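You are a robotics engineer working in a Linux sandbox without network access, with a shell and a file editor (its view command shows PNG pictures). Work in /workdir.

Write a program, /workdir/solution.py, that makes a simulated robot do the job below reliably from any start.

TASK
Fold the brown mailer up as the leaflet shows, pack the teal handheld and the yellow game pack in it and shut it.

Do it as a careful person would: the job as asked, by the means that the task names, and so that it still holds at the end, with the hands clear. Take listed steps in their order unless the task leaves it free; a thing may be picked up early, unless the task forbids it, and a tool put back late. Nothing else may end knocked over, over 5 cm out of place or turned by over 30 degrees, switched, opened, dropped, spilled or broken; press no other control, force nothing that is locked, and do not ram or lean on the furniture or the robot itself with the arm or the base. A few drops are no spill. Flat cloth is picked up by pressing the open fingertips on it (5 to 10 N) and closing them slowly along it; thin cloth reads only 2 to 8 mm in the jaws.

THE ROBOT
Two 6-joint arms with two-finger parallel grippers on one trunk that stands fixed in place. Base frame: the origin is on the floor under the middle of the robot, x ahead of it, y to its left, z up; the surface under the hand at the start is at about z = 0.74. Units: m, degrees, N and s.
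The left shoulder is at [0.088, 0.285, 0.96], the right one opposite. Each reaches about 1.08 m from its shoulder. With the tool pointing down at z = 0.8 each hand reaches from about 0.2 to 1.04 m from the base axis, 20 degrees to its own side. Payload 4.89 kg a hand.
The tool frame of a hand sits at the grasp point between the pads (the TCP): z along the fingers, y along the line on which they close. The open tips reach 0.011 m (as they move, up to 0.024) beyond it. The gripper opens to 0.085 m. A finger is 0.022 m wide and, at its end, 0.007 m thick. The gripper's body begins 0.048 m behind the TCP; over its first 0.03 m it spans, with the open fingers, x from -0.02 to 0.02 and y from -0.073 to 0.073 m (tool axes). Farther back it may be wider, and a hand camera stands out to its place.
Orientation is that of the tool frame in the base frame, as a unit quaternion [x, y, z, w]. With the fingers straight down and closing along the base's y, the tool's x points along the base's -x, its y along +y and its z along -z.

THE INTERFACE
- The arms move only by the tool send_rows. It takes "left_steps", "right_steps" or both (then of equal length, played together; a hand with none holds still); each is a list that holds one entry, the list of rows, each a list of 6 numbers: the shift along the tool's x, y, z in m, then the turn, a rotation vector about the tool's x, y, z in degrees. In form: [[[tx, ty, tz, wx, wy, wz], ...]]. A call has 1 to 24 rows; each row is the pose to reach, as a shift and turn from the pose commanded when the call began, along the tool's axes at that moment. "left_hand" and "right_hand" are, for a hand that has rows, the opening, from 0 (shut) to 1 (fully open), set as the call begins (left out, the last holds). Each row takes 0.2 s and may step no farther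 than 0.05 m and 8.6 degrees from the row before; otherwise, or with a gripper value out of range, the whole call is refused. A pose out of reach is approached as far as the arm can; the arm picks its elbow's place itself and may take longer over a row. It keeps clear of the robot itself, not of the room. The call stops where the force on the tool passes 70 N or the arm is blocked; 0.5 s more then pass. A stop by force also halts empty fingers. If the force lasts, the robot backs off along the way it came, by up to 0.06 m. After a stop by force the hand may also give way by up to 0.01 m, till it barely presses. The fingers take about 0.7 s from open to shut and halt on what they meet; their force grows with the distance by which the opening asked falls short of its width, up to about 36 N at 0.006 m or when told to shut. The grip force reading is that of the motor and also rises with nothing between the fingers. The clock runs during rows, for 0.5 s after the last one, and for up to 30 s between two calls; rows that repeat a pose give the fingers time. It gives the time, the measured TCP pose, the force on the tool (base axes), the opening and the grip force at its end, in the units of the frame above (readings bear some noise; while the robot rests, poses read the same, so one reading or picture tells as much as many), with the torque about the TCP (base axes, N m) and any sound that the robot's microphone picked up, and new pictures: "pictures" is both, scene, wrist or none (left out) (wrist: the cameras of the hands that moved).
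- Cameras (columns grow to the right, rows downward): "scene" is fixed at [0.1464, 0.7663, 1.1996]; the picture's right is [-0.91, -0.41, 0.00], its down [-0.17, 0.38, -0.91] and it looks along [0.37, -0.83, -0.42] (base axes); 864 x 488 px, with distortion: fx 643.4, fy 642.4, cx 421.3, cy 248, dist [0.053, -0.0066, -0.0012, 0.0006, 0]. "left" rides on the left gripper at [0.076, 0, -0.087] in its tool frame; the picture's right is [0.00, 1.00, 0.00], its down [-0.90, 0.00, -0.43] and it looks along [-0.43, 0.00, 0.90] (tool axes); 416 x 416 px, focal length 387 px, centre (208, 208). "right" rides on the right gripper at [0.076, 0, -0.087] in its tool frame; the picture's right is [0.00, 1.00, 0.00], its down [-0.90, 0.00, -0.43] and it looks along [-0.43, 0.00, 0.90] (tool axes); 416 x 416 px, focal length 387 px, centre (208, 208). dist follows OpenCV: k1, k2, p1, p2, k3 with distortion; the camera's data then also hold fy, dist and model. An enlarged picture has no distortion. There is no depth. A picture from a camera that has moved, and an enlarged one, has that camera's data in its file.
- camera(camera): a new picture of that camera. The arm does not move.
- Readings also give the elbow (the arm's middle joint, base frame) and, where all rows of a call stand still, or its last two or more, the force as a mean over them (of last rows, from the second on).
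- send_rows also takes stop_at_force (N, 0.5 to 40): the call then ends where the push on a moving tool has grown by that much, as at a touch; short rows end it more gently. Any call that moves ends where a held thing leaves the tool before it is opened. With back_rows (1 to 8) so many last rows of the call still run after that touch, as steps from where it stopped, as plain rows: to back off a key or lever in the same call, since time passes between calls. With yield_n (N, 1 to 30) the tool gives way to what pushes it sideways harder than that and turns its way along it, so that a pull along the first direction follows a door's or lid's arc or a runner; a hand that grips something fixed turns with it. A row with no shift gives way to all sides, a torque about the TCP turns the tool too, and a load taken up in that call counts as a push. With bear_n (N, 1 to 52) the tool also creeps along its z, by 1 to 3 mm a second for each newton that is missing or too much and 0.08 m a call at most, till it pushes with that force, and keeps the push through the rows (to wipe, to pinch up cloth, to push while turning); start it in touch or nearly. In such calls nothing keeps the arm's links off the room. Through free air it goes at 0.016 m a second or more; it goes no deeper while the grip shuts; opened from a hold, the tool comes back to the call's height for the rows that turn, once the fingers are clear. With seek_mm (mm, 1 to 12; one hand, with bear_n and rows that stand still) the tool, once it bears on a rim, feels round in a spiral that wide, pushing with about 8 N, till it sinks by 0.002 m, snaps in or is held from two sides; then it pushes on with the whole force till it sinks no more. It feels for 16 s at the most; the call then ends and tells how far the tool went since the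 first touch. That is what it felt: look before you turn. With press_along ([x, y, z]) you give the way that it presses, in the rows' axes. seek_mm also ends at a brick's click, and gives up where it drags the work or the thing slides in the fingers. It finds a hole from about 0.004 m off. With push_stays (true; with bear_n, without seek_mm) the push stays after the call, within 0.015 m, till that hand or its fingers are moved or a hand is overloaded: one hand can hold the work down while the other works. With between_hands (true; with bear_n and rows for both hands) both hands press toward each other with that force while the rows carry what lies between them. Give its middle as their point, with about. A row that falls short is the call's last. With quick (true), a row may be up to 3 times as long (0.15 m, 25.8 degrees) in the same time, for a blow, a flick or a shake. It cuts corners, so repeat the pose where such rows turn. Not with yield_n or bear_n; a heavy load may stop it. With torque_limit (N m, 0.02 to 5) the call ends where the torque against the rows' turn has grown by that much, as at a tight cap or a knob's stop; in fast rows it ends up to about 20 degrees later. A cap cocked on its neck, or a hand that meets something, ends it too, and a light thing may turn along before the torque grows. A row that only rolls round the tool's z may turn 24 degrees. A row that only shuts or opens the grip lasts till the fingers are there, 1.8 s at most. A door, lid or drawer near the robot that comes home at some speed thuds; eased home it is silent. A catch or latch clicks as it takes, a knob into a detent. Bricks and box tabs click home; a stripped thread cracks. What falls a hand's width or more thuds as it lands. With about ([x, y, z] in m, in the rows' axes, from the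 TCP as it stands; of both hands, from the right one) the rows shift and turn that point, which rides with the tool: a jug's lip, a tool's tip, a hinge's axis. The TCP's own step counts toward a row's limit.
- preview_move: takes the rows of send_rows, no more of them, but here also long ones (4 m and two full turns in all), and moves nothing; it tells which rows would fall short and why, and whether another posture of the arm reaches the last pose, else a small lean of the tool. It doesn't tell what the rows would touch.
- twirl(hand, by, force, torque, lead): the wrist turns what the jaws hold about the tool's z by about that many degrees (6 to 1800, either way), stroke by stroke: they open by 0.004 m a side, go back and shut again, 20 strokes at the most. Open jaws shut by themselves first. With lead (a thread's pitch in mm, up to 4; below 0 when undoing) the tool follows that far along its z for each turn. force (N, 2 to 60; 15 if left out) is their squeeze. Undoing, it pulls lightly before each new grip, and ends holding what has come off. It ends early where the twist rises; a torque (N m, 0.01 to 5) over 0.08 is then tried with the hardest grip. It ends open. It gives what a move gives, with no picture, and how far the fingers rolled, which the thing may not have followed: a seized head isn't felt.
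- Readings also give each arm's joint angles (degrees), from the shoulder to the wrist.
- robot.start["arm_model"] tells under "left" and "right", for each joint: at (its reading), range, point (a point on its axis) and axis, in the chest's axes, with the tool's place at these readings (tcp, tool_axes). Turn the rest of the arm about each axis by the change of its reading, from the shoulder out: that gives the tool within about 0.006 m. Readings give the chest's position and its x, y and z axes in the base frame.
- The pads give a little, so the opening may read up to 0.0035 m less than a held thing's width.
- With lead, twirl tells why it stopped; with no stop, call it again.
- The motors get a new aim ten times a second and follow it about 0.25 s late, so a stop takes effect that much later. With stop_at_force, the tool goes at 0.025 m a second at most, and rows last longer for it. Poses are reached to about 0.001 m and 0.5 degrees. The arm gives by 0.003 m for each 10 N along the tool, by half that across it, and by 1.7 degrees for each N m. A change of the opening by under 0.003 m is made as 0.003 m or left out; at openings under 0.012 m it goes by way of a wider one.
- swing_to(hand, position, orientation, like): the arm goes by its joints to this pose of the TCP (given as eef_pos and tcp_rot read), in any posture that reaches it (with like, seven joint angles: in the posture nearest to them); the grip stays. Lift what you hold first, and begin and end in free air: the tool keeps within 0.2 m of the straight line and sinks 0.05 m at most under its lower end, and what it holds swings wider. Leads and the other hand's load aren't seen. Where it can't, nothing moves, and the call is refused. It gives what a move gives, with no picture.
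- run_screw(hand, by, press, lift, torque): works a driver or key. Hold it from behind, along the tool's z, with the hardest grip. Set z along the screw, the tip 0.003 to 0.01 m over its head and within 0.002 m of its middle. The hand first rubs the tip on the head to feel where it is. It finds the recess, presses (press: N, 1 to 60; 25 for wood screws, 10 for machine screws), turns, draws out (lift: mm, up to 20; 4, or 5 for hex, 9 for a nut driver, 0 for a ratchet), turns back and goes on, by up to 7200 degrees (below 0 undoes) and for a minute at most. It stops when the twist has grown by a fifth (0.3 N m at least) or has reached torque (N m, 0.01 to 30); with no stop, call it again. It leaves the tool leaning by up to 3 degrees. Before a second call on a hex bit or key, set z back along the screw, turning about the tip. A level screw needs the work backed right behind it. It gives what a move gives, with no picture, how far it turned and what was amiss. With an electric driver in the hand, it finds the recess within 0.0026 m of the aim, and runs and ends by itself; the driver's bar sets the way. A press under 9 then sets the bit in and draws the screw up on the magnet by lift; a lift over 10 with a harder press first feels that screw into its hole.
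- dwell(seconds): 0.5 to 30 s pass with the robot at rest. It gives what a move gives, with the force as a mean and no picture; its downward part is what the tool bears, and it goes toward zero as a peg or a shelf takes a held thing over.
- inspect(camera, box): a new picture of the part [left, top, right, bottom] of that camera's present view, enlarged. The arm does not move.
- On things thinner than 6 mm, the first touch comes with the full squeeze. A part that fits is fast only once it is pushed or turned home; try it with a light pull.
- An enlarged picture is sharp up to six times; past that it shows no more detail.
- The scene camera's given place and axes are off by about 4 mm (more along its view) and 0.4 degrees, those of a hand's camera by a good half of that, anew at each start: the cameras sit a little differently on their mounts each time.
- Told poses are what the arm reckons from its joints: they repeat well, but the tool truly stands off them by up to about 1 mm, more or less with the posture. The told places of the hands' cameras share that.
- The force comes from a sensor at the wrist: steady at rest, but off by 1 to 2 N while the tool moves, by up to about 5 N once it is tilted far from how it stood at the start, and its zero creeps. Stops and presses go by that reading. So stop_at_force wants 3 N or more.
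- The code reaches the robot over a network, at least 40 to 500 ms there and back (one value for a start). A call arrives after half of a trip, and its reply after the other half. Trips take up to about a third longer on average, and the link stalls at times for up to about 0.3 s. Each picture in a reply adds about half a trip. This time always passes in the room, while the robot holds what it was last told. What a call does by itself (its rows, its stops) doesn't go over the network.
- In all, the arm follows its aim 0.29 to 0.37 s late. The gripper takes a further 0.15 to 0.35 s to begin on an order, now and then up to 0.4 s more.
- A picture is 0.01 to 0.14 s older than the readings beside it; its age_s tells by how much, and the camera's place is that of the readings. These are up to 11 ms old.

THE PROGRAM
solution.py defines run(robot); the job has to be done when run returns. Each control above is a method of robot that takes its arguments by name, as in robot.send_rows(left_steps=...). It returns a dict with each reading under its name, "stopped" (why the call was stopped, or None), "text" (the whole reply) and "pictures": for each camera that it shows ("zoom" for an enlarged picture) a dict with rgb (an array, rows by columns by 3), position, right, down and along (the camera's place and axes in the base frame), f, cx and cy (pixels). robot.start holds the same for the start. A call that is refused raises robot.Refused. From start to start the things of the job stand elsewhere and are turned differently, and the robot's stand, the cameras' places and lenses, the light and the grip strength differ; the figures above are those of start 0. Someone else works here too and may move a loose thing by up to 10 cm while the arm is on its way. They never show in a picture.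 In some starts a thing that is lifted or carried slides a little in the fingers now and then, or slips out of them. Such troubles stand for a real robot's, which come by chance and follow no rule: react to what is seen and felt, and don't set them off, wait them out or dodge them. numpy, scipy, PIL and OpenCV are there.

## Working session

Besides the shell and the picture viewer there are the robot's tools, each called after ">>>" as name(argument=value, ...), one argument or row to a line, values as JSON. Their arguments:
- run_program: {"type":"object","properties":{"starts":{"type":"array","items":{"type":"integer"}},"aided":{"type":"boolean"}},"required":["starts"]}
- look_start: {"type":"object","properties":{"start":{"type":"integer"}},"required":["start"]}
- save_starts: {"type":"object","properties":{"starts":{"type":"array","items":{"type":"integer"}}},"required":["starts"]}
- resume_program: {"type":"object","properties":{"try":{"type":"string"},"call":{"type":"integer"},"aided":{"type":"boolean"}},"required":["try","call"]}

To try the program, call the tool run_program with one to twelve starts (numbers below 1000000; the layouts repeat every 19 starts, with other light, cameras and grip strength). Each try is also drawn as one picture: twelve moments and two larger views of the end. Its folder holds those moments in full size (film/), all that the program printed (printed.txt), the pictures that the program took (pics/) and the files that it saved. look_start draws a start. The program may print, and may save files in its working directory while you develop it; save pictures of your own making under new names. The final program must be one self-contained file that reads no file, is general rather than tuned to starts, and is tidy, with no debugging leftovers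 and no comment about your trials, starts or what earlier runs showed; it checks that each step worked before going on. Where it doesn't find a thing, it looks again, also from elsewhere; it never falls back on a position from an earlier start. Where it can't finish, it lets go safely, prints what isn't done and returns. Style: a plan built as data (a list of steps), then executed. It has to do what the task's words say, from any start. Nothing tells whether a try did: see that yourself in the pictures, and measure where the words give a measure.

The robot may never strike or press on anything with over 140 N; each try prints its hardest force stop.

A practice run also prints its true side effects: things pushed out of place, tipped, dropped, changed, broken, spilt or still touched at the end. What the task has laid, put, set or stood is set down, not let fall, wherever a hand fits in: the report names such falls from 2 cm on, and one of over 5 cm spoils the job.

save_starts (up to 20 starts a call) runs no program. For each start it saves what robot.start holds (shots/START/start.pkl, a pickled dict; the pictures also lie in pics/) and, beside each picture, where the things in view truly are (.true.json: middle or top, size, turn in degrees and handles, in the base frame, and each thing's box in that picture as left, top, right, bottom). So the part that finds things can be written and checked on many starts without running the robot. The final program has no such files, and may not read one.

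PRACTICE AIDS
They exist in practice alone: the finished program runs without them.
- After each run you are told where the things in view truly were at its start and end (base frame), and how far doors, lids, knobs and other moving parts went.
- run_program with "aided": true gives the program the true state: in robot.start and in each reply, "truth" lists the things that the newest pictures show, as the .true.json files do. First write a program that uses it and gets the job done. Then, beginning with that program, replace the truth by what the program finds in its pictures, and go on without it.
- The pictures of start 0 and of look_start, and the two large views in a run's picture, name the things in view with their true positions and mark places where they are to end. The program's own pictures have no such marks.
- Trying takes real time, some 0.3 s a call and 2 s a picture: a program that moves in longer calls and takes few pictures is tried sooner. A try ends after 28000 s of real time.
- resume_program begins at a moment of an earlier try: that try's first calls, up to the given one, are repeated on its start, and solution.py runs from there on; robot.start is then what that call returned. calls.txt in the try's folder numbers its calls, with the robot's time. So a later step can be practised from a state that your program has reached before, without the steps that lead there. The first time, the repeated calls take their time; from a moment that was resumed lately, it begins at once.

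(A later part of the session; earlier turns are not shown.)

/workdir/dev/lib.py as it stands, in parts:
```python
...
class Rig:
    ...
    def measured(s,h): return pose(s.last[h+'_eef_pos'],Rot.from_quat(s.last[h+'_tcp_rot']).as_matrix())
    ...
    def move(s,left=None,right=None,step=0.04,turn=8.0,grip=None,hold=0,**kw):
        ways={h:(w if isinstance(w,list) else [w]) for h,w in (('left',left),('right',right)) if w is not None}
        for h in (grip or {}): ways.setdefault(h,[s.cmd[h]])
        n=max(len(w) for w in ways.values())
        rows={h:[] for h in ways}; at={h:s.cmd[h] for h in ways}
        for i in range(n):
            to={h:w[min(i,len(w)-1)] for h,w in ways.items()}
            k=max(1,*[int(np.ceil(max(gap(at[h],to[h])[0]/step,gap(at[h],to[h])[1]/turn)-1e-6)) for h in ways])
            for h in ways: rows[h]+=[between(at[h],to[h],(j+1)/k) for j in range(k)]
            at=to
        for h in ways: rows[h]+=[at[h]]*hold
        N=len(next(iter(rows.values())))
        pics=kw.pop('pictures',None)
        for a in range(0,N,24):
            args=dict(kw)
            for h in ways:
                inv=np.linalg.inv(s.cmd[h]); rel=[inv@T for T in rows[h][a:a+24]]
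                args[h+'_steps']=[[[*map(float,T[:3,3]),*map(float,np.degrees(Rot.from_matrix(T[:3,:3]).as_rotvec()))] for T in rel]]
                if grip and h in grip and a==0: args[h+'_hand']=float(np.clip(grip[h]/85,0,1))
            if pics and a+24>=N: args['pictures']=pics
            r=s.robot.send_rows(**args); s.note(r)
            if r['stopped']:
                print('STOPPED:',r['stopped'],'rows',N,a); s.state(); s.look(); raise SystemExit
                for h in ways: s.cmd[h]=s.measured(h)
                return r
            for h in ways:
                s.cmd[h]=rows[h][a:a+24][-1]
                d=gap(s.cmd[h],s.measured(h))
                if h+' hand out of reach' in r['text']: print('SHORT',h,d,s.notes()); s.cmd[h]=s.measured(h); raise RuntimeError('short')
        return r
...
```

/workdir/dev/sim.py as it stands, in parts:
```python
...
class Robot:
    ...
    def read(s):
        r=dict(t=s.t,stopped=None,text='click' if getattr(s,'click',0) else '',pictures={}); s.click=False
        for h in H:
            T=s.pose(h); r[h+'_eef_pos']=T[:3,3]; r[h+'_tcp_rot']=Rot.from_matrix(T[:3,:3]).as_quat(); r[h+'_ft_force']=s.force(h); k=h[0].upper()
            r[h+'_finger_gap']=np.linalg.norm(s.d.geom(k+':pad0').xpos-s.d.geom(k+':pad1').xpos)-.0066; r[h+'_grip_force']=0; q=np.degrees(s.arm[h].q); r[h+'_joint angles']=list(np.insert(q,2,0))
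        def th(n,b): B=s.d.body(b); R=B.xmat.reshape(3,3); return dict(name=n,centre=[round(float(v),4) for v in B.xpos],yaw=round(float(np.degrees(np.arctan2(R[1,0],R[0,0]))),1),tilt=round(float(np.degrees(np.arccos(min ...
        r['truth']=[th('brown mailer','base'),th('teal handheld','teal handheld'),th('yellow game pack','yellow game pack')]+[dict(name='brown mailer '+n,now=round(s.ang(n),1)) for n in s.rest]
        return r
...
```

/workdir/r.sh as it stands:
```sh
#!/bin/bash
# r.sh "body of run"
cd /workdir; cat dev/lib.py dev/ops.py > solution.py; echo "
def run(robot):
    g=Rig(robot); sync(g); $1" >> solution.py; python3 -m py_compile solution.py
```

>>> resume_program(
  try="031_start4",
  call=99,
  aided=true,
)

```text
start 4: the program ran to its end; ended at 194 s after 15 calls; force stops 0; side effects: return box is still touched; return box right side is still touched; return box right inner is still touched; picture: runs/032_start4/film.png
truly, at the start (base frame, m): brown mailer middle [0.49, 0.09, 0.741], turned -96.0 degrees; teal handheld middle [0.609, -0.185, 0.749], turned 32.0 degrees; brown mailer inside top [0.494, 0.09, 0.743], turned -96.0 degrees; yellow game pack middle [0.657, 0.272, 0.748], turned -140.0 degrees; yellow cloth middle [0.69, -0.363, 0.756], its own corners [[0.665, -0.295, 0.741], [0.614, -0.378, 0.741], [0.744, -0.483, 0.741], [0.784, -0.305, 0.741]], 34% lying open; brown mailer right lid wing middle [0.649, -0.034, 0.741], turned to 0.0 degrees (shut 90.0, open 0.0); brown mailer right back ear middle [0.561, -0.036, 0.741], turned to 0.0 degrees (shut 90.0, open 0.0); brown mailer right inner wall middle [0.469, -0.1, 0.741], turned to 0.0 degrees (shut 90.0, open 0.0); mailer leaflet middle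 [0.927, -0.043, 0.873], turned -97.0 degrees; brown mailer right wall top middle [0.473, -0.068, 0.741], turned to 0.0 degrees (shut 90.0, open 0.0); brown mailer left inner wall middle [0.51, 0.279, 0.741], turned to 0.0 degrees (shut 90.0, open 0.0); brown mailer right outer wall middle [0.476, -0.035, 0.741], turned to -0.0 degrees (shut 90.0, open 0.0); brown mailer left wall top middle [0.507, 0.247, 0.741], turned to 0.0 degrees (shut 90.0, open 0.0); brown mailer left back ear middle [0.586, 0.198, 0.741], turned to 0.0 degrees (shut 90.0, open 0.0); brown mailer left lid wing middle [0.671, 0.177, 0.741], turned to 0.0 degrees (shut 90.0, open 0.0); brown mailer left outer wall middle [0.503, 0.215, 0.741], turned to -0.0 degrees (shut 90.0, open 0.0)
truly, at the end (base frame, m): brown mailer middle [0.464, 0.019, 0.741], turned -95.0 degrees; teal handheld middle [0.609, -0.185, 0.749], turned 32.0 degrees; brown mailer inside top [0.468, 0.018, 0.743], turned -95.0 degrees; brown mailer right wall top middle [0.456, -0.075, 0.803], turned to 36.7 degrees (shut 90.0, open 0.0); brown mailer right inner wall middle [0.457, -0.059, 0.781], turned to 114.8 degrees (shut 90.0, open 0.0); brown mailer right outer wall middle [0.455, -0.077, 0.771], turned to 89.5 degrees (shut 90.0, open 0.0); brown mailer right back ear middle [0.494, -0.077, 0.775], turned to 89.4 degrees (shut 90.0, open 0.0); brown mailer right front ear middle [0.419, -0.07, 0.774], turned to 89.4 degrees (shut 90.0, open 0.0); brown mailer front wall middle [0.402, 0.024, 0.77], turned to 79.1 degrees (shut 90.0, open 0.0); brown mailer back wall middle [0.527, 0.013, 0.77], turned to 76.5 degrees (shut 90.0, open 0.0); brown mailer left outer wall middle [0.475, 0.144, 0.742], turned to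 0.1 degrees (shut 90.0, open 0.0); brown mailer left front ear middle [0.407, 0.141, 0.768], turned to -14.1 degrees (shut 90.0, open 0.0); brown mailer right lid wing middle [0.553, -0.096, 0.847], turned to -0.0 degrees (shut 90.0, open 0.0); brown mailer left wall top middle [0.478, 0.177, 0.742], turned to -0.0 degrees (shut 90.0, open 0.0); brown mailer lid middle [0.562, 0.01, 0.846], turned to -17.2 degrees (shut 90.0, open 0.0); brown mailer left inner wall middle [0.481, 0.209, 0.742], turned to -0.0 degrees (shut 90.0, open 0.0)
truly, parts that move: brown mailer right lid wing turns from 90 (shut) to 0 (open) degrees: 0 at the start, 0 to 0 on the way, -0 at the end; brown mailer right back ear turns from 90 (shut) to 0 (open) degrees: 0 at the start, 0 to 89.4 on the way, 89.4 at the end; brown mailer right inner wall turns from 90 (shut) to 0 (open) degrees: 0 at the start, 0 to 120.7 on the way, 114.8 at the end; brown mailer right wall top turns from 90 (shut) to 0 (open) degrees: 0 at the start, -0.1 to 36.7 on the way, 36.7 at the end; brown mailer left inner wall turns from 90 (shut) to 0 (open) degrees: 0 at the start, 0 to 0 on the way, -0 at the end; brown mailer right outer wall turns from 90 (shut) to 0 (open) degrees: -0 at the start, -0.1 to 89.8 on the way, 89.5 at the end; brown mailer left wall top turns from 90 (shut) to 0 (open) degrees: 0 at the start, 0 to 0 on the way, -0 at the end; brown mailer left back ear turns from 90 (shut) to 0 (open) degrees: 0 at the start, -7.6 to 0 on the way, -7.6 at the end
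up t=185 L [-1.6 -6.5 41.6] R [1.  0.3 2. ] | bw=74 fw=79 rbe=84 rfe=88 riw=78 row=68 rwt=14 | [0.464, 0.019, 0.741] -95.0 0
roll 81 t=186 L [-1.8 -6.1 41.5] R [ 1.2 -1.1  2.2] | bw=74 fw=79 rbe=84 rfe=88 riw=83 row=74 rwt=13 | [0.464, 0.019, 0.741] -95.0 0
roll 74 t=188 L [-2.3 -6.  41.5] R [1.4 0.1 2.3] | bw=74 fw=79 rbe=86 rfe=88 riw=91 row=80 rwt=12 | [0.464, 0.019, 0.741] -95.0 0
roll 68 t=189 L [-2.1 -6.1 41.8] R [ 0.7 -0.1  4.3] | bw=74 fw=79 rbe=88 rfe=88 riw=107 row=86 rwt=12 | [0.464, 0.019, 0.741] -95.0 0
roll 65 t=191 L [-2.  -5.  41.2] R [-4.9 -2.9 12.5] | bw=75 fw=79 rbe=89 rfe=89 riw=120 row=88 rwt=7 | [0.464, 0.019, 0.741] -95.0 0
in 28 t=192 L [-1.5 -5.  41.3] R [-6.3 -0.6 13.1] | bw=76 fw=79 rbe=89 rfe=90 riw=120 row=90 rwt=25 | [0.464, 0.019, 0.741] -95.0 0
0.0296 []
STOPPED: stopped in row 3 (right hand): the held thing left the tool; the commanded pose is now the measured one rows 3 0
 t=194.1 L p[-36.6  -2.4  24.2] f[-1.3 -5.4 41.8] g0.0 R p[86.2  1.7 54.6] f[-2.9 -1.4  0.5] g25.2
```

View /workdir/runs/032_start4/film.png

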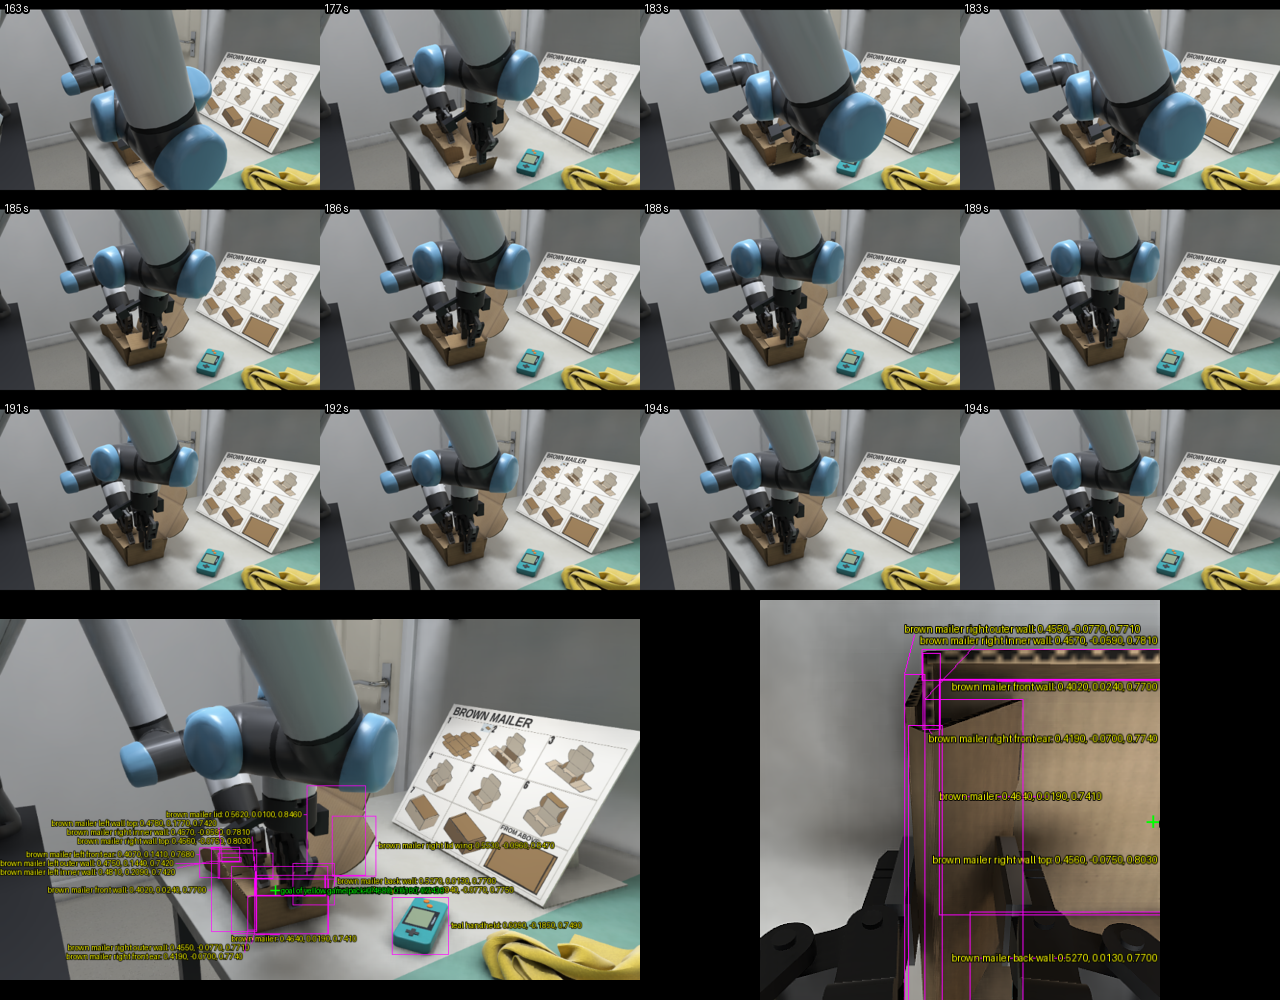

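```bash
cd /workdir; ls runs/032_start4 runs/032_start4/pics; tail -20 runs/032_start4/calls.txt | cut -c1-250; cat dev/sim.py
```

```text
runs/032_start4:
calls.txt
film
film.png
pics
printed.txt
solution.py

runs/032_start4/pics:
128_scene.json
128_scene.png
129_scene.json
129_scene.png
131_scene.json
131_scene.png
133_scene.json
133_scene.png
135_scene.json
135_scene.png
137_scene.json
137_scene.png
139_scene.json
139_scene.png
141_scene.json
141_scene.png
143_scene.json
143_scene.png
95 178.2 s camera
96 180.5 s send_rows
97 180.5 s camera
98 183.1 s send_rows
99 183.1 s camera
100 183.2 s camera
101 185.2 s send_rows
102 185.2 s camera
103 186.4 s send_rows
104 186.4 s camera
105 187.6 s send_rows
106 187.6 s camera
107 188.8 s send_rows
108 188.8 s camera
109 190.8 s send_rows
110 190.8 s camera
111 192.3 s send_rows
112 192.4 s camera
113 194.1 s send_rows
114 194.2 s camera
"""Rough local stand-in for the robot: floating compliant grippers + creased blank + arm capsules (clearance only)."""
import sys,pickle,copy,numpy as np,mujoco,cv2
from scipy.spatial.transform import Rotation as Rot
sys.path.insert(0,'/workdir/dev'); from layouts import truth
H=('left','right'); TH=2.7
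def mir(p,su,sv=1): return [(su*a,sv*b) for a,b in p]
def rect(a,b,c,d): return [(a,c),(b,c),(b,d),(a,d)]
EAR=[(92.7,59.3),(140.5,59.3),(144,63),(144,97),(119,111),(92.7,113.5)]
WING=[(84.7,118),(100,122),(120,141),(134.3,163),(134.3,199.5),(84.7,217.5)]
FLAP=[(80.7,224.9),(80.7,256),(75,271),(60,277.5)]; FLAP+=mir(FLAP,-1)[::-1]
PAN={'base':(None,(0,0),None,rect(-95.9,95.9,-56.4,56.4),0),
 'front wall':('base',(0,-56.4),(-1,0),rect(-92.5,92.5,-115.2,-56.4),185),'back wall':('base',(0,56.4),(1,0),rect(-92.5,92.5,56.4,115.4),185),
 'lid':('back wall',(0,115.4),(1,0),rect(-84.5,84.5,115.4,224.9),170),'tuck flap':('lid',(0,224.9),(1,0),FLAP,161)}
for n,s in (('right',1),('left',-1)):
    PAN[n+' front ear']=('front wall',(s*92.5,0),(0,-s),mir(EAR,s,-1),54); PAN[n+' back ear']=('back wall',(s*92.5,0),(0,-s),mir(EAR,s),54)
    PAN[n+' lid wing']=('lid',(s*84.5,0),(0,-s),mir(WING,s),100)
    PAN[n+' outer wall']=('base',(s*95.9,0),(0,-s),mir(rect(95.9,154.8,-58,58),s),116)
    PAN[n+' wall top']=(n+' outer wall',(s*154.8,0),(0,-s),mir(rect(154.8,161.7,-53.8,53.8),s),122)
    PAN[n+' inner wall']=(n+' wall top',(s*161.7,0),(0,-s),mir([(161.7,-53.6),(218.3,-50.6),(218.3,50.6),(161.7,53.6)],s),108)
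f=lambda a:' '.join('%.5f'%x for x in np.ravel(a))
def panel(n):
    par,hp,ax,poly,w=PAN[n]; s=''
    if par: s=f'<body name="{n}" gravcomp=".76"><joint name="{n}" pos="{f(np.r_[hp,0]/1e3)}" axis="{f(np.r_[ax,0])}" armature="1e-4" damping="{w*2e-5}" frictionloss="{w*1e-4}"/>'
    s+=f'<geom name="{n}" type="mesh" mesh="{n}" density="800" friction="0.62" solref="0.006 1" solimp="0.95 0.99 0.001" rgba=".8 .62 .42 1"/>'
    return s+''.join(panel(c) for c in PAN if PAN[c][0]==n)+('</body>' if par else '')
def hand(h):
    k=h[0].upper(); g=lambda n,a,c='.25 .25 .25':f'<geom name="{k}:{n}" {a} rgba="{c} 1" class="h{k}"/>'
    s=f'<body name="{h}" gravcomp="1">'+''.join(f'<joint name="{h}{i}" type="slide" axis="{f(np.eye(3)[i])}" stiffness="{(6000,6000,3400)[i]}" damping="200"/>' for i in range(3))
    s+=f'<joint name="{h}r" type="ball" stiffness="40" damping="1.6" armature="0.01" pos="0 0 0"/><inertial pos="0 0 0" mass="2" diaginertia=".01 .01 .01"/><body pos="0 0 -0.1384" gravcomp="1">'
    s+=g('body','type="cylinder" size=".039 .028" pos="0 0 .024"')+g('palm','type="box" size=".02 .037 .012" pos="0 0 .064"')
    s+=g('cam','type="box" size=".014 .014 .012" pos=".081 0 .041" euler="0 -25.4 0"')+g('stalk','type="capsule" size=".006" fromto=".03 0 .02 .08 0 .04"')+g('block','type="box" size=".01 .016 .023" pos="-.047 0 .05"')
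    for j,q in enumerate(('1 0 0 0','0 0 0 1')):
        n=f'{h}{j}'
        s+=f'<body quat="{q}" gravcomp="1"><body pos="0 .0306 .0549" gravcomp="1"><joint name="{n}d" axis="1 0 0" range="0 47" armature=".005" damping=".1"/>'+g(f'driver{j}','type="capsule" size=".008" fromto="0 0 0 0 .0315 -.0061"')
        s+=f'<body name="{n}c" pos="0 .0315 -.0061" gravcomp="1"><joint axis="1 0 0" range="-90 0" armature=".001" stiffness="8" damping=".05"/>'+g(f'coupler{j}','type="box" size=".011 .0055 .03" pos="0 .003 .025" euler="-7 0 0"')+'</body></body>'
        s+=f'<body pos="0 .0132 .0609" gravcomp="1"><joint axis="1 0 0" range="-17 47" armature=".001" stiffness=".05" springref="150" damping=".00125"/>'+g(f'link{j}','type="box" size=".0195 .005 .033" pos="0 .0185 .022" euler="-40 0 0"')
        s+=f'<body name="{n}f" pos="0 .055 .0375" gravcomp="1"><joint axis="1 0 0" range="-50 50" armature=".001" pos="0 -.018 .0065"/>'+g(f'back{j}','type="mesh" mesh="fol"')
        s+=g(f'pad{j}','type="box" size=".011 .0033 .01875" pos="0 -.0222 .03227" friction=".8" priority="1"','.9 .3 .3')+'</body></body></body>'
    return s+'</body></body>'
CAPS=[('shoulder',.062),('upper',.052),('elbow',.056),('fore',.042),('w1',.043),('w2',.043),('w3',.041)]
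def model(T,xs):
    m=T['brown mailer']; q=lambda y:f(Rot.from_euler('z',y,degrees=True).as_quat()[[3,0,1,2]])
    x='<mujoco><option timestep="0.002" cone="elliptic" impratio="40" integrator="implicitfast"/><default><joint solreflimit=".005 1" solimplimit=".95 .99 .001"/>'
    x+='<default class="hL"><geom contype="2" conaffinity="5" solref=".004 1" solimp=".95 .99 .001" friction=".5"/></default><default class="hR"><geom contype="4" conaffinity="3" solref=".004 1" solimp=".95 .99 .001" friction=".5"/></default></default><asset>'
    for n,p in PAN.items(): x+=f'<mesh name="{n}" vertex="{f([[a/1e3,b/1e3,z*TH/2e3] for a,b in p[3] for z in (-1,1)])}"/>'
    x+=f'<mesh name="fol" vertex="{f([[a,b,c] for a in (-.0105,.0105) for b,c in ((-.019,.0455),(-.0135,.0455),(-.011,.02),(.005,0),(0,-.005),(-.022,.002),(-.023,.01))])}"/></asset><worldbody>'
    x+='<geom name="table" type="box" size=".5 .8 .02" pos=".68 -.42 .72" friction=".6" rgba=".8 .8 .8 1" solref=".004 1"/><geom name="platform" type="box" size=".2 .55 .1" pos="-.03 0 .7" rgba=".2 .2 .3 1"/>'
    x+=f'<geom name="shelf" type="box" size=".15 .8 .02" pos="{xs+.15} -.42 1.268" rgba=".6 .6 .5 1"/>'
    l=T['mailer leaflet']; x+=f'<body pos="{f(l["centre"])}" quat="{q(l["yaw"])}"><geom name="leaflet" type="box" size=".21 .003 .162" euler="-35 0 0" rgba="1 1 1 1"/></body>'
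    x+=f'<body name="base" gravcomp=".76" pos="{f(m["centre"][:2])} .74136" quat="{q(m["yaw"])}"><freejoint name="base"/>'+panel('base')+'</body>'
    for n,ms,c,sz in (('teal handheld',.12,'.1 .6 .65',(.06,.026,.009)),('yellow game pack',.03,'.9 .8 .1',(.026,.021,.0085))):
        x+=f'<body name="{n}" pos="{f(T[n]["centre"])}" quat="{q(T[n]["yaw"])}"><freejoint/><geom name="{n}" type="box" size="{f(sz)}" mass="{ms}" friction=".4" rgba="{c} 1"/></body>'
    for h in H:
        x+=hand(h)+''.join(f'<body name="{h}{n}" mocap="true"><geom name="{h[0].upper()}:{n}" type="capsule" size="{r} .05" contype="0" conaffinity="0" rgba=".5 .65 .85 1"/></body>' for n,r in CAPS)
    x+='</worldbody><equality>'
    for h in H: x+=''.join(f'<connect anchor="0 0 0" body1="{h}{j}f" body2="{h}{j}c" solimp=".95 .99 .001" solref=".005 1"/>' for j in (0,1))+f'<joint joint1="{h}0d" joint2="{h}1d" solimp=".95 .99 .001" solref=".005 1"/>'
    x+='</equality><actuator>'+''.join(f'<position joint="{h}0d" kp="70" kv="3" forcerange="-4 4"/>' for h in H)+'</actuator></mujoco>'
    m=mujoco.MjModel.from_xml_string(x)
    return m
def P(p,R): T=np.eye(4); T[:3,3]=p; T[:3,:3]=R; return T
class Arm:
    def __init__(s,a):
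        k=[0,1,3,4,5,6]; s.at=np.radians(np.array(a['at'])[k]); s.rng=np.radians(np.array(a['range'])[k]); s.p=np.array(a['point'])[k]+[0,0,.96]; s.a=np.array(a['axis'])[k]; s.a/=np.linalg.norm(s.a,axis=1)[:,None]
        s.T=P(np.array(a['tcp'])+[0,0,.96],Rot.from_matrix(np.array(a['tool_axes']).T).as_matrix()); s.q=s.at.copy()
    def fk(s,q):
        R=np.eye(3); t=np.zeros(3); ps=[]; ax=[]; Rs=Rot.from_rotvec(s.a*(q-s.at)[:,None]).as_matrix()
        for i in range(6):
            ps.append(R@s.p[i]+t); ax.append(R@s.a[i]); t=R@(s.p[i]-Rs[i]@s.p[i])+t; R=R@Rs[i]
        return P(t,R)@s.T,np.array(ps),np.array(ax)
    def ik(s,G):
        s.q=getattr(s,'good',s.q).copy()
        for _ in range(30):
            T,ps,ax=s.fk(s.q); e=np.r_[G[:3,3]-T[:3,3],Rot.from_matrix(G[:3,:3]@T[:3,:3].T).as_rotvec()*.2]
            if np.linalg.norm(e)<2e-4: break
            J=np.vstack([np.cross(ax,T[:3,3]-ps).T,ax.T*.2]); s.q=np.clip(s.q+np.clip(J.T@np.linalg.solve(J@J.T+2e-4*np.eye(6),e),-.2,.2),*s.rng.T)
        if np.linalg.norm(e)<2e-3 and s.q[2]>.25: s.good=s.q.copy()
        u=lambda v:v/np.linalg.norm(v); z=T[:3,2]; wc=T[:3,3]-z*.242; side=u(ax[1]*(ax[1]@(ps[1]-ps[0]))); w=u(ps[4]-ps[3]); w2=u(wc-ps[4]); e2=ps[2]+side*.131
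        s.caps=[(ps[0],ps[1]+side*.02),(ps[1],e2),(e2+side*.02,ps[2]),(ps[2],ps[3]),(ps[3]-w*.01,ps[4]+w*.015),(ps[4]-w2*.015,wc),(wc-z*.015,wc+z*.065)]
        return np.linalg.norm(e)
class Robot:
    class Refused(Exception): pass
    def __init__(s,n,box=None):
        T=truth(n); st=pickle.load(open(f'/workdir/shots/{n}/start.pkl','rb')); b=T['brown mailer']
        T.setdefault('mailer leaflet',dict(centre=[max(b['centre'][0]+.42,.9*(n==2)),0,.873],yaw=-90))
        xs=max(.64,b['centre'][0]+.26)
        if box: b['centre'][:2]=box[:2]; b['yaw']=box[2]
        s.m=m=model(T,xs); s.d=d=mujoco.MjData(m); s.arm={h:Arm(st['arm_model'][h]) for h in H}; s.t=0
        s.cmd={h:P(st[h+'_eef_pos'],Rot.from_quat(st[h+'_tcp_rot']).as_matrix()) for h in H}; s.aim=copy.deepcopy(s.cmd); s.off={h:np.zeros(3) for h in H}; s.bear={h:None for h in H}; s.grip={h:0. for h in H}
        s.adr={h:m.joint(h+'0').qposadr[0] for h in H}; s.rest={n:0. for n in PAN if n!='base'}; s.lock=set(); s.J={n:(m.joint(n).id,m.joint(n).qposadr[0]) for n in s.rest}
        for h in H: s.put(h,s.cmd[h]); d.qpos[s.adr[h]:s.adr[h]+7]=m.qpos_spring[s.adr[h]:s.adr[h]+7]
        s.names=[m.geom(i).name for i in range(m.ngeom)]; L=[i for i,n in enumerate(s.names) if n[:2]=='L:']; R=[i for i,n in enumerate(s.names) if n[:2]=='R:']; gid=lambda n:m.geom(n).id
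        tipg=lambda i:s.names[i][2:5] in('pad','bac'); armg=lambda i:s.names[i][2:] in dict(CAPS)
        pr=[(a,b) for a in L for b in R]+[(a,gid(n)) for a in L+R for n in ('leaflet','platform','shelf') if s.names[a][2:] not in('shoulder','upper')]+[(a,gid(n)) for a in L+R if not tipg(a) for n in ['table','teal handheld','yellow game pack']+list(PAN)]
        pr+=[(a,b) for S in(L,R) for a in S if s.names[a][2:] in('cam','block','body','coupler0','coupler1') for b in S if s.names[b][2:] in('fore','upper','shoulder')]
        s.pairs=np.array(pr); s.near={}; s.touch={}; s.peak={h:0 for h in H}; mujoco.mj_forward(m,d); s.check(); s.start=s.read()
    def put(s,h,T): s.m.qpos_spring[s.adr[h]:s.adr[h]+7]=np.r_[T[:3,3]+s.off[h],Rot.from_matrix(T[:3,:3]).as_quat()[[3,0,1,2]]]
    def pose(s,h): b=s.d.body(h); return P(b.xpos,b.xmat.reshape(3,3))
    def raw(s,h): v=s.m.joint(h+'0').dofadr[0]; return s.d.qfrc_constraint[v:v+3].copy()
    def force(s,h): return vars(s).setdefault('F',{k:np.zeros(3) for k in H})[h].copy()
    def ang(s,n): return np.degrees(s.d.qpos[s.J[n][1]])
    def tick(s):
        m,d=s.m,s.d
        for n,(j,a) in s.J.items():
            th=np.degrees(d.qpos[a]); r=s.rest[n]
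            if n not in s.lock:
                if th-r>9: r=max(r,min((.39+.001*th)*th-2,th-9)); r+=max(0,min(.61,.4+.00145*th)*th-r)*.01/2.2
                elif r-th>12: r+=min(0,(.595*th+ (0.38*r if r>0 else 0))-r)*.01/.8
                s.rest[n]=r
            e=th-r; m.jnt_stiffness[j]=PAN[n][4]*1.1e-3/np.radians(10)*(30 if n in s.lock else 1); m.qpos_spring[a]=np.radians(th-(e if n in s.lock else 8.5*np.tanh(e/8.5)+.006*e))
        for h in H:
            ns=[h+' outer wall',h+' wall top',h+' inner wall']
            if ns[0] not in s.lock and sum(s.ang(n) for n in ns)>264 and s.ang(ns[0])>84:
                for n in ns: s.lock.add(n); s.rest[n]=90.
                s.click=True
            if s.bear[h]: dr,n=s.bear[h]; s.off[h]+=dr*np.clip((n+s.force(h)@dr)*.002,-.03,.03)*.01
            s.put(h,s.aim[h]); i=H.index(h); d.ctrl[i]+=np.clip(s.grip[h]-d.ctrl[i],-.012,.012); s.peak[h]=max(s.peak[h],np.linalg.norm(s.force(h)))
        mujoco.mj_step(m,d,5); s.t+=.01
        for h in H: s.F[h]=s.force(h)*.88+.12*s.raw(h)
    def check(s):
        m,d=s.m,s.d
        for h in H:
            A=s.arm[h]; e=A.ik(s.pose(h))
            if A.q[2]<.45: s.near[(h,'ELBOW')]=min(s.near.get((h,'ELBOW'),99),np.degrees(A.q[2]))
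            if e>.002: s.near[(h,'UNREACHED')]=min(s.near.get((h,'UNREACHED'),0),-e*1e3)
            for (n,r),(a,b) in zip(CAPS,A.caps):
                i=m.body(h+n).mocapid[0]; d.mocap_pos[i]=(a+b)/2; q=np.zeros(4); mujoco.mju_quatZ2Vec(q,b-a); d.mocap_quat[i]=q; g=m.geom(h[0].upper()+':'+n).id; m.geom_size[g,1]=np.linalg.norm(b-a)/2; m.geom_rbound[g]=m.geom_size[g,1]+r; m.geom_aabb[g,5]=m.geom_rbound[g]
        mujoco.mj_kinematics(m,d); a,b=s.pairs.T
        for i,j in s.pairs[np.linalg.norm(d.geom_xpos[a]-d.geom_xpos[b],axis=1)<m.geom_rbound[a]+m.geom_rbound[b]+.015]:
            x=mujoco.mj_geomDistance(m,d,i,j,.015,None)*1e3; k=(s.names[i],s.names[j])
            if x<(4 if k[1] in PAN else 14) and x!=0: s.near[k]=min(s.near.get(k,99),x)
        w=np.zeros(6)
        for c in range(d.ncon):
            k=sorted((s.names[d.contact[c].geom1],s.names[d.contact[c].geom2]))
            if k[0][1]==':' and k[1]!='table': mujoco.mj_contactForce(m,d,c,w); k=(k[0].rstrip('01'),k[1]); s.touch[k]=max(s.touch.get(k,0),w[0])
    def read(s):
        r=dict(t=s.t,stopped=None,text='click' if getattr(s,'click',0) else '',pictures={}); s.click=False
        for h in H:
            T=s.pose(h); r[h+'_eef_pos']=T[:3,3]; r[h+'_tcp_rot']=Rot.from_matrix(T[:3,:3]).as_quat(); r[h+'_ft_force']=s.force(h); k=h[0].upper()
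            r[h+'_finger_gap']=np.linalg.norm(s.d.geom(k+':pad0').xpos-s.d.geom(k+':pad1').xpos)-.0066; r[h+'_grip_force']=0; q=np.degrees(s.arm[h].q); r[h+'_joint angles']=list(np.insert(q,2,0))
        def th(n,b): B=s.d.body(b); R=B.xmat.reshape(3,3); return dict(name=n,centre=[round(float(v),4) for v in B.xpos],yaw=round(float(np.degrees(np.arctan2(R[1,0],R[0,0]))),1),tilt=round(float(np.degrees(np.arccos(min(1,R[2,2])))),1))
        r['truth']=[th('brown mailer','base'),th('teal handheld','teal handheld'),th('yellow game pack','yellow game pack')]+[dict(name='brown mailer '+n,now=round(s.ang(n),1)) for n in s.rest]
        return r
    def camera(s,camera): return s.read()
    def wait(s,t):
        for i in range(int(t*100)): s.tick()
        s.check()
    def dwell(s,seconds): s.wait(seconds); return s.read()
    def send_rows(s,bear_n=None,push_stays=False,press_along=(0,0,1),stop_at_force=None,**k):
        W={}
        for h in H:
            if h+'_steps' in k:
                s.cmd[h][:3,3]+=s.off[h]; s.aim[h]=s.cmd[h].copy(); s.off[h]=np.zeros(3); s.bear[h]=(s.cmd[h][:3,:3]@np.array(press_along,float),bear_n) if bear_n else None
                W[h]=np.vstack([np.zeros(6),k[h+'_steps'][0]]); dl=np.diff(W[h],axis=0); assert len(W[h])<26 and np.linalg.norm(dl[:,:3],axis=1).max()<.0501*(3 if k.get('quick') else 1)
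            if h+'_hand' in k: g=k[h+'_hand']*.0854; s.grip[h]=float(np.arccos(np.clip((g/2-.0057)/.0575,-1,1))-np.arctan2(.044,.037))+(.06 if g==0 else 0)
        N=len(next(iter(W.values())))-1; f0={h:s.force(h) for h in W}; stop=None
        for i in range(N*20):
            for h,w in W.items():
                x=w[i//20]+(w[i//20+1]-w[i//20])*(i%20+1)/20; s.aim[h]=s.cmd[h]@P(x[:3],Rot.from_rotvec(x[3:],degrees=True).as_matrix())
            s.tick()
            if i%20==19: s.check()
            if any(np.linalg.norm(s.force(h))>70 or (stop_at_force and np.linalg.norm(s.force(h)-f0[h])>stop_at_force) for h in W): stop='stopped by force'; break
        for h in W: s.cmd[h]=s.aim[h].copy()
        s.wait(.5+(.8 if bear_n else 0))
        for h in W:
            if not push_stays: s.bear[h]=None
        r=s.read(); r['stopped']=stop; s.wait(.1); return r
    def save(s,n='last'):
        pickle.dump({k:v for k,v in vars(s).items() if k not in('film','start')},open(f'/workdir/tmp/state_{n}.pkl','wb'))
    def load(s,n):
        vars(s).update(pickle.load(open(f'/workdir/tmp/state_{n}.pkl','rb'))); mujoco.mj_forward(s.m,s.d); s.near={}; s.touch={}; s.start=s.read()
    def report(s):
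        o={}
        for (a,b),v in s.near.items(): k=a.rstrip('01')+'~'+b.rstrip('01'); o[k]=min(o.get(k,99),v)
        if o: print('   near:',' '.join(f'{k}={v:.0f}' for k,v in sorted(o.items(),key=lambda x:x[1])[:10]))
        print('   touch:',' '.join(f'{a}>{"".join(w[0] for w in b.split())}={v:.0f}' for (a,b),v in s.touch.items()),'| peak',*['%.0f'%s.peak[h] for h in H]); s.near={}; s.touch={}; s.peak={h:0 for h in H}
    def draw(s,az=-35,el=25,size=.42,at=(0,20,70),N=330):
        B=s.d.body('base'); R=B.xmat.reshape(3,3); yaw=np.arctan2(R[1,0],R[0,0]); Z=Rot.from_euler('z',yaw).as_matrix(); c=B.xpos+Z@np.array(at)/1e3
        V=Z@Rot.from_euler('xz',[-el,az],degrees=True).as_matrix(); eye=c-V[:,1]*1.0; u=(np.arange(N)/N-.5)*size
        v=(V[:,1]+u[None,:,None]*V[:,0]-u[:,None,None]*V[:,2]).reshape(-1,3); v/=np.linalg.norm(v,axis=1)[:,None]
        hide=[i for i,n in enumerate(s.names) if n[2:] in('shoulder','upper','elbow','fore') or n in('platform','shelf') or (n=='leaflet' and abs(az)>80)]; s.m.geom_group[hide]=3
        gid=np.zeros(N*N,np.int32); dist=np.zeros(N*N); a=(s.m,s.d,eye,v.ravel(),np.array([1,0,0,0,0,0],np.uint8),1,-1,gid,dist)
        try: mujoco.mj_multiRay(*a,N*N,5.)
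        except TypeError: mujoco.mj_multiRay(*a,None,N*N,5.)
        p=(v*dist[:,None]).reshape(N,N,3); n=np.cross(np.gradient(p,axis=0),np.gradient(p,axis=1)); n/=np.linalg.norm(n,axis=2,keepdims=True)+1e-12
        G=gid.reshape(N,N); im=s.m.geom_rgba[G,:3]*(.55+.6*abs(n@(V@[.45,-.55,.7])))[...,None]; im[G<0]=1; im[(G!=np.roll(G,1,0))|(G!=np.roll(G,1,1))]*=.5
        return (np.clip(im,0,1)[:,:,::-1]*255).astype(np.uint8)
    def snap(s,tag='',**k):
        im=np.ascontiguousarray(s.draw(**k)); cv2.putText(im,tag,(4,14),0,.45,(0,0,255)); s.__dict__.setdefault('film',[]).append(im)
        F=s.film+[im*0]*(-len(s.film)%min(4,len(s.film))); c=min(4,len(s.film)); cv2.imwrite('/workdir/tmp/sim.png',np.vstack([np.hstack(F[i:i+c]) for i in range(0,len(F),c)]))
if __name__=='__main__':
    r=Robot(int(sys.argv[1]) if sys.argv[1].isdigit() else 4,eval(sys.argv[3]) if len(sys.argv)>3 else None); sys.argv[1].isdigit() or r.load(sys.argv[1]); ns={}; exec(compile(open(sys.argv[2]).read(),sys.argv[2],'exec'),ns); ns['run'](r); r.save(); r.report(); print('t=%.0f'%r.t)
```

```bash
cd /workdir; python3 - <<'E'
s=open('dev/lib.py').read()
old="""            if r['stopped']:
                print('STOPPED:'"""
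new="""            if r['stopped'] and 'left the tool' in r['stopped'] and kw.get('_n',0)<3:
                print('(left the tool)'); 
                for h in ways: s.cmd[h]=s.measured(h)
                return s.move(**{h:w[-1] for h,w in ways.items()},step=step,turn=turn,grip=grip,hold=hold,**kw)
            if r['stopped']:
                print('STOPPED:'"""
s=s.replace(old,new); open('dev/lib.py','w').write(s)
E
./r.sh "g.only='riw row rwt bw fw rbe rfe'.split(); h='right'; s=1; V=tool()
    def inner(u,z,w,lean=0):
        R=tool(s*lean); return tip(g,[s*u,0,z],R,(0,-s*np.sign(R[0,1])*(w/2+5.5),tiplen(w)))
    for u,z,w in((77,21,20),(80,18,14),(82.1,15,0)):
        g.move(**{h:inner(u,z,max(w,9.6))},grip={h:w},step=0.005,hold=3); rep(g,f'in {w}',FV); print(g.last[h+'_finger_gap'],g.notes())
    g.look('right')
    g.move(**{h:inner(82.1,8,9.6)},step=0.003); rep(g,'down');print(g.last[h+'_finger_gap'],g.notes())
    g.move(grip={h:30},hold=3); g.move(right=pose([0,0,.09])@g.cmd[h]); rep(g,'side done',IV); g.look('right'); wait(g,5); rep(g,'later')"
```

```text
(no output)
```

>>> resume_program(
  try="032_start4",
  call=114,
  aided=true,
)

```text
start 4: the program ran to its end; ended at 219 s after 20 calls; force stops 0; side effects: return box is still touched; picture: runs/033_start4/film.png
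truly, at the start (base frame, m): brown mailer middle [0.49, 0.09, 0.741], turned -96.0 degrees; teal handheld middle [0.609, -0.185, 0.749], turned 32.0 degrees; brown mailer inside top [0.494, 0.09, 0.743], turned -96.0 degrees; yellow game pack middle [0.657, 0.272, 0.748], turned -140.0 degrees; yellow cloth middle [0.69, -0.363, 0.756], its own corners [[0.665, -0.295, 0.741], [0.614, -0.378, 0.741], [0.744, -0.483, 0.741], [0.784, -0.305, 0.741]], 34% lying open; brown mailer right lid wing middle [0.649, -0.034, 0.741], turned to 0.0 degrees (shut 90.0, open 0.0); brown mailer right back ear middle [0.561, -0.036, 0.741], turned to 0.0 degrees (shut 90.0, open 0.0); brown mailer right inner wall middle [0.469, -0.1, 0.741], turned to 0.0 degrees (shut 90.0, open 0.0); mailer leaflet middle [0.927, -0.043, 0.873], turned -97.0 degrees; brown mailer right wall top middle [0.473, -0.068, 0.741], turned to 0.0 degrees (shut 90.0, open 0.0); brown mailer left inner wall middle [0.51, 0.279, 0.741], turned to 0.0 degrees (shut 90.0, open 0.0); brown mailer right outer wall middle [0.476, -0.035, 0.741], turned to -0.0 degrees (shut 90.0, open 0.0); brown mailer left wall top middle [0.507, 0.247, 0.741], turned to 0.0 degrees (shut 90.0, open 0.0); brown mailer left back ear middle [0.586, 0.198, 0.741], turned to 0.0 degrees (shut 90.0, open 0.0); brown mailer left lid wing middle [0.671, 0.177, 0.741], turned to 0.0 degrees (shut 90.0, open 0.0); brown mailer left outer wall middle [0.503, 0.215, 0.741], turned to -0.0 degrees (shut 90.0, open 0.0)
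truly, at the end (base frame, m): brown mailer middle [0.464, 0.018, 0.741], turned -95.0 degrees; teal handheld middle [0.609, -0.185, 0.749], turned 32.0 degrees; brown mailer inside top [0.468, 0.018, 0.743], turned -95.0 degrees; brown mailer right inner wall middle [0.455, -0.088, 0.807], turned to 70.6 degrees (shut 90.0, open 0.0); brown mailer front wall middle [0.404, 0.024, 0.77], turned to 81.3 degrees (shut 90.0, open 0.0); brown mailer back wall middle [0.526, 0.013, 0.771], turned to 80.4 degrees (shut 90.0, open 0.0); brown mailer right wall top middle [0.453, -0.114, 0.791], turned to 31.9 degrees (shut 90.0, open 0.0); brown mailer left outer wall middle [0.475, 0.143, 0.742], turned to 0.1 degrees (shut 90.0, open 0.0); brown mailer right lid wing middle [0.546, -0.095, 0.849], turned to -0.0 degrees (shut 90.0, open 0.0); brown mailer right front ear middle [0.42, -0.072, 0.773], turned to 87.0 degrees (shut 90.0, open 0.0); brown mailer right back ear middle [0.493, -0.079, 0.773], turned to 83.8 degrees (shut 90.0, open 0.0); brown mailer right outer wall middle [0.454, -0.095, 0.765], turned to 51.8 degrees (shut 90.0, open 0.0); brown mailer left front ear middle [0.408, 0.141, 0.768], turned to -14.1 degrees (shut 90.0, open 0.0); brown mailer left back ear middle [0.539, 0.129, 0.769], turned to -7.6 degrees (shut 90.0, open 0.0); brown mailer left wall top middle [0.478, 0.176, 0.742], turned to -0.0 degrees (shut 90.0, open 0.0); brown mailer lid middle [0.555, 0.01, 0.849], turned to -17.2 degrees (shut 90.0, open 0.0)
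truly, parts that move: brown mailer right lid wing turns from 90 (shut) to 0 (open) degrees: 0 at the start, 0 to 0 on the way, -0 at the end; brown mailer right back ear turns from 90 (shut) to 0 (open) degrees: 0 at the start, 0 to 89.9 on the way, 83.8 at the end; brown mailer right inner wall turns from 90 (shut) to 0 (open) degrees: 0 at the start, 0 to 121.8 on the way, 70.6 at the end; brown mailer right wall top turns from 90 (shut) to 0 (open) degrees: 0 at the start, 0 to 59.1 on the way, 31.9 at the end; brown mailer left inner wall turns from 90 (shut) to 0 (open) degrees: 0 at the start, 0 to 0 on the way, -0 at the end; brown mailer right outer wall turns from 90 (shut) to 0 (open) degrees: -0 at the start, -0 to 90.4 on the way, 51.8 at the end; brown mailer left wall top turns from 90 (shut) to 0 (open) degrees: 0 at the start, 0 to 0 on the way, -0 at the end; brown mailer left back ear turns from 90 (shut) to 0 (open) degrees: 0 at the start, -7.6 to 0 on the way, -7.6 at the end
(left the tool)
(left the tool)
(left the tool)
in 20 t=202 L [-0.2 -4.4 41.3] R [-8.8  0.9  7.5] | bw=79 fw=80 rbe=90 rfe=89 riw=115 row=90 rwt=51 | [0.464, 0.019, 0.741] -95.0 0
0.0212 []
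(left the tool)
in 14 t=205 L [-0.4 -4.8 41.4] R [-2.6  0.2  2.6] | bw=81 fw=81 rbe=90 rfe=90 riw=121 row=90 rwt=53 | [0.464, 0.018, 0.741] -95.0 0
0.0145 []
in 0 t=207 L [-0.4 -4.8 41.1] R [-0.6 -0.3  4.5] | bw=81 fw=81 rbe=90 rfe=90 riw=122 row=90 rwt=58 | [0.464, 0.018, 0.741] -95.0 0
0.0093 []
down t=209 L [-0.6 -4.  40.1] R [ 3.  -4.4 22.6] | bw=81 fw=81 rbe=90 rfe=90 riw=120 row=90 rwt=59 | [0.464, 0.018, 0.741] -95.0 0
0.0093 []
side done t=213 L [-0.9 -4.2 41.1] R [-0.6 -0.5 -0.6] | bw=80 fw=81 rbe=84 rfe=87 riw=71 row=52 rwt=32 | [0.464, 0.018, 0.741] -95.0 0
later t=218 L [-0.2 -4.3 41.2] R [-0.5 -0.9 -0.5] | bw=80 fw=81 rbe=84 rfe=87 riw=71 row=52 rwt=32 | [0.464, 0.018, 0.741] -95.0 0
```

```bash
cd /workdir; tail -22 runs/033_start4/calls.txt | tr '\n' ';'; ./r.sh "g.only='riw row rwt bw fw rbe rfe'.split(); h='right'; s=1; V=tool()
    def inner(u,z,w,lean=0):
        R=tool(s*lean); return tip(g,[s*u,0,z],R,(0,-s*np.sign(R[0,1])*(w/2+5.5),tiplen(w)))
    g.move(**{h:inner(79,26,16)},grip={h:16},step=0.005,hold=2); rep(g,'a')
    g.move(**{h:inner(82.1,26,9.6)},grip={h:0},step=0.005,hold=3); rep(g,'b'); print(g.last[h+'_finger_gap'],g.notes())
    for z in (18,12,8,4):
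        g.move(**{h:inner(82.1,z,9.6)},step=0.003); rep(g,f'down {z}');print(g.last[h+'_finger_gap'],g.local(h),g.notes())
    g.move(grip={h:30},hold=3); g.move(right=pose([0,0,.09])@g.cmd[h]); rep(g,'side done',IV); g.look('right')"
```

```text
113 194.1 s send_rows;114 194.2 s camera;115 194.2 s camera;116 196.6 s send_rows;117 198.4 s send_rows;118 200.1 s send_rows;119 201.8 s send_rows;120 201.9 s camera;121 203.8 s send_rows;122 205.3 s send_rows;123 205.4 s camera;124 206.9 s send_rows;125 207.0 s camera;126 207.3 s camera;127 208.6 s send_rows;128 208.7 s camera;129 211.4 s send_rows;130 212.8 s send_rows;131 212.8 s camera;132 212.9 s camera;133 218.5 s dwell;134 218.5 s camera;
```

>>> resume_program(
  try="033_start4",
  call=123,
  aided=true,
)

```text
start 4: the program ran to its end; ended at 218 s after 17 calls; force stops 0; side effects: return box is still touched; picture: runs/034_start4/film.png
truly, at the start (base frame, m): brown mailer middle [0.49, 0.09, 0.741], turned -96.0 degrees; teal handheld middle [0.609, -0.185, 0.749], turned 32.0 degrees; brown mailer inside top [0.494, 0.09, 0.743], turned -96.0 degrees; yellow game pack middle [0.657, 0.272, 0.748], turned -140.0 degrees; yellow cloth middle [0.69, -0.363, 0.756], its own corners [[0.665, -0.295, 0.741], [0.614, -0.378, 0.741], [0.744, -0.483, 0.741], [0.784, -0.305, 0.741]], 34% lying open; brown mailer right lid wing middle [0.649, -0.034, 0.741], turned to 0.0 degrees (shut 90.0, open 0.0); brown mailer right back ear middle [0.561, -0.036, 0.741], turned to 0.0 degrees (shut 90.0, open 0.0); brown mailer right inner wall middle [0.469, -0.1, 0.741], turned to 0.0 degrees (shut 90.0, open 0.0); mailer leaflet middle [0.927, -0.043, 0.873], turned -97.0 degrees; brown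 mailer right wall top middle [0.473, -0.068, 0.741], turned to 0.0 degrees (shut 90.0, open 0.0); brown mailer left inner wall middle [0.51, 0.279, 0.741], turned to 0.0 degrees (shut 90.0, open 0.0); brown mailer right outer wall middle [0.476, -0.035, 0.741], turned to -0.0 degrees (shut 90.0, open 0.0); brown mailer left wall top middle [0.507, 0.247, 0.741], turned to 0.0 degrees (shut 90.0, open 0.0); brown mailer left back ear middle [0.586, 0.198, 0.741], turned to 0.0 degrees (shut 90.0, open 0.0); brown mailer left lid wing middle [0.671, 0.177, 0.741], turned to 0.0 degrees (shut 90.0, open 0.0); brown mailer left outer wall middle [0.503, 0.215, 0.741], turned to -0.0 degrees (shut 90.0, open 0.0)
truly, at the end (base frame, m): brown mailer middle [0.464, 0.018, 0.741], turned -95.0 degrees; teal handheld middle [0.609, -0.185, 0.749], turned 32.0 degrees; brown mailer inside top [0.468, 0.018, 0.743], turned -95.0 degrees; brown mailer right inner wall middle [0.455, -0.087, 0.806], turned to 71.0 degrees (shut 90.0, open 0.0); brown mailer front wall middle [0.404, 0.024, 0.77], turned to 81.6 degrees (shut 90.0, open 0.0); brown mailer back wall middle [0.526, 0.013, 0.771], turned to 80.4 degrees (shut 90.0, open 0.0); brown mailer right wall top middle [0.453, -0.114, 0.791], turned to 34.1 degrees (shut 90.0, open 0.0); brown mailer right front ear middle [0.42, -0.072, 0.773], turned to 86.8 degrees (shut 90.0, open 0.0); brown mailer left outer wall middle [0.475, 0.143, 0.742], turned to 0.1 degrees (shut 90.0, open 0.0); brown mailer right lid wing middle [0.546, -0.095, 0.849], turned to -0.0 degrees (shut 90.0, open 0.0); brown mailer right outer wall middle [0.454, -0.095, 0.765], turned to 51.9 degrees (shut 90.0, open 0.0); brown mailer left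 front ear middle [0.408, 0.14, 0.768], turned to -14.1 degrees (shut 90.0, open 0.0); brown mailer left back ear middle [0.539, 0.129, 0.769], turned to -7.6 degrees (shut 90.0, open 0.0); brown mailer left wall top middle [0.478, 0.176, 0.742], turned to -0.0 degrees (shut 90.0, open 0.0); brown mailer lid middle [0.555, 0.01, 0.849], turned to -17.2 degrees (shut 90.0, open 0.0); brown mailer left inner wall middle [0.481, 0.208, 0.742], turned to -0.0 degrees (shut 90.0, open 0.0)
truly, parts that move: brown mailer right lid wing turns from 90 (shut) to 0 (open) degrees: 0 at the start, 0 to 0 on the way, -0 at the end; brown mailer right back ear turns from 90 (shut) to 0 (open) degrees: 0 at the start, 0 to 89.9 on the way, 83.9 at the end; brown mailer right inner wall turns from 90 (shut) to 0 (open) degrees: 0 at the start, 0 to 121.7 on the way, 71 at the end; brown mailer right wall top turns from 90 (shut) to 0 (open) degrees: 0 at the start, 0 to 61.4 on the way, 34.1 at the end; brown mailer left inner wall turns from 90 (shut) to 0 (open) degrees: 0 at the start, 0 to 0 on the way, -0 at the end; brown mailer right outer wall turns from 90 (shut) to 0 (open) degrees: -0 at the start, -0 to 90.4 on the way, 51.9 at the end; brown mailer left wall top turns from 90 (shut) to 0 (open) degrees: 0 at the start, 0 to 0 on the way, -0 at the end; brown mailer left back ear turns from 90 (shut) to 0 (open) degrees: 0 at the start, -7.6 to 0 on the way, -7.6 at the end
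a t=207 L [-0.3 -4.2 39. ] R [-4.2 -0.9 -1.6] | bw=81 fw=81 rbe=90 rfe=90 riw=122 row=90 rwt=54 | [0.464, 0.018, 0.741] -95.0 0
b t=209 L [ 0.  -4.  38.6] R [-6.4 -2.6  0.2] | bw=81 fw=81 rbe=90 rfe=90 riw=122 row=90 rwt=58 | [0.464, 0.018, 0.741] -95.0 0
0.0093 []
down 18 t=211 L [-0.  -3.  38.3] R [-2.5 -3.1 16.9] | bw=81 fw=81 rbe=90 rfe=90 riw=120 row=90 rwt=59 | [0.464, 0.018, 0.741] -95.0 0
0.0093 [92.3 -1.2 47.7] []
down 12 t=212 L [ 0.1 -3.  38.2] R [-0.5 -4.6 27.2] | bw=81 fw=81 rbe=90 rfe=90 riw=120 row=90 rwt=60 | [0.464, 0.018, 0.741] -95.0 0
0.0093 [92.2 -0.7 44.8] []
down 8 t=213 L [-0.1 -2.7 38.3] R [-3.  -4.9 26.1] | bw=81 fw=81 rbe=90 rfe=90 riw=119 row=90 rwt=61 | [0.464, 0.018, 0.741] -95.0 0
0.0093 [92.3  0.  41.8] []
down 4 t=214 L [ 0.4 -2.9 38.1] R [-1.  -2.1 26.9] | bw=82 fw=82 rbe=90 rfe=90 riw=118 row=90 rwt=61 | [0.464, 0.018, 0.741] -95.0 0
0.0093 [92.2  0.1 37.2] []
side done t=218 L [-0.4 -3.3 38.6] R [ 0.1 -0.3 -0.4] | bw=80 fw=82 rfe=87 riw=71 row=52 rwt=34 | [0.464, 0.018, 0.741] -95.0 0
```

```bash
cd /workdir; ./r.sh "g.only='riw row rwt bw fw rbe rfe'.split(); h='right'; s=1; V=tool()
    def at(v,z,lean,w=12):
        R=tool(0,lean); return tip(g,[s*(97.25-w/2),v,z],R)
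    g.move(right=[at(5,24,-10,14),at(30,28,-46,14)],step=0.01); rep(g,'tilted'); g.look('right')
    for z in (24,20,17,14,11):
        g.move(right=at(30,z,-46,14),step=0.003); rep(g,f'down {z}');print(g.last[h+'_finger_gap'],g.local(h),g.notes())
    g.move(right=at(30,11,-46,9.6),grip={h:0},hold=3); rep(g,'squeezed');print(g.last[h+'_finger_gap'],g.local(h),g.notes())
    g.move(grip={h:30},hold=3); g.move(right=pose([0,0,.09])@g.cmd[h]); rep(g,'side done',IV); g.look('right')"
```

```text
(no output)
```

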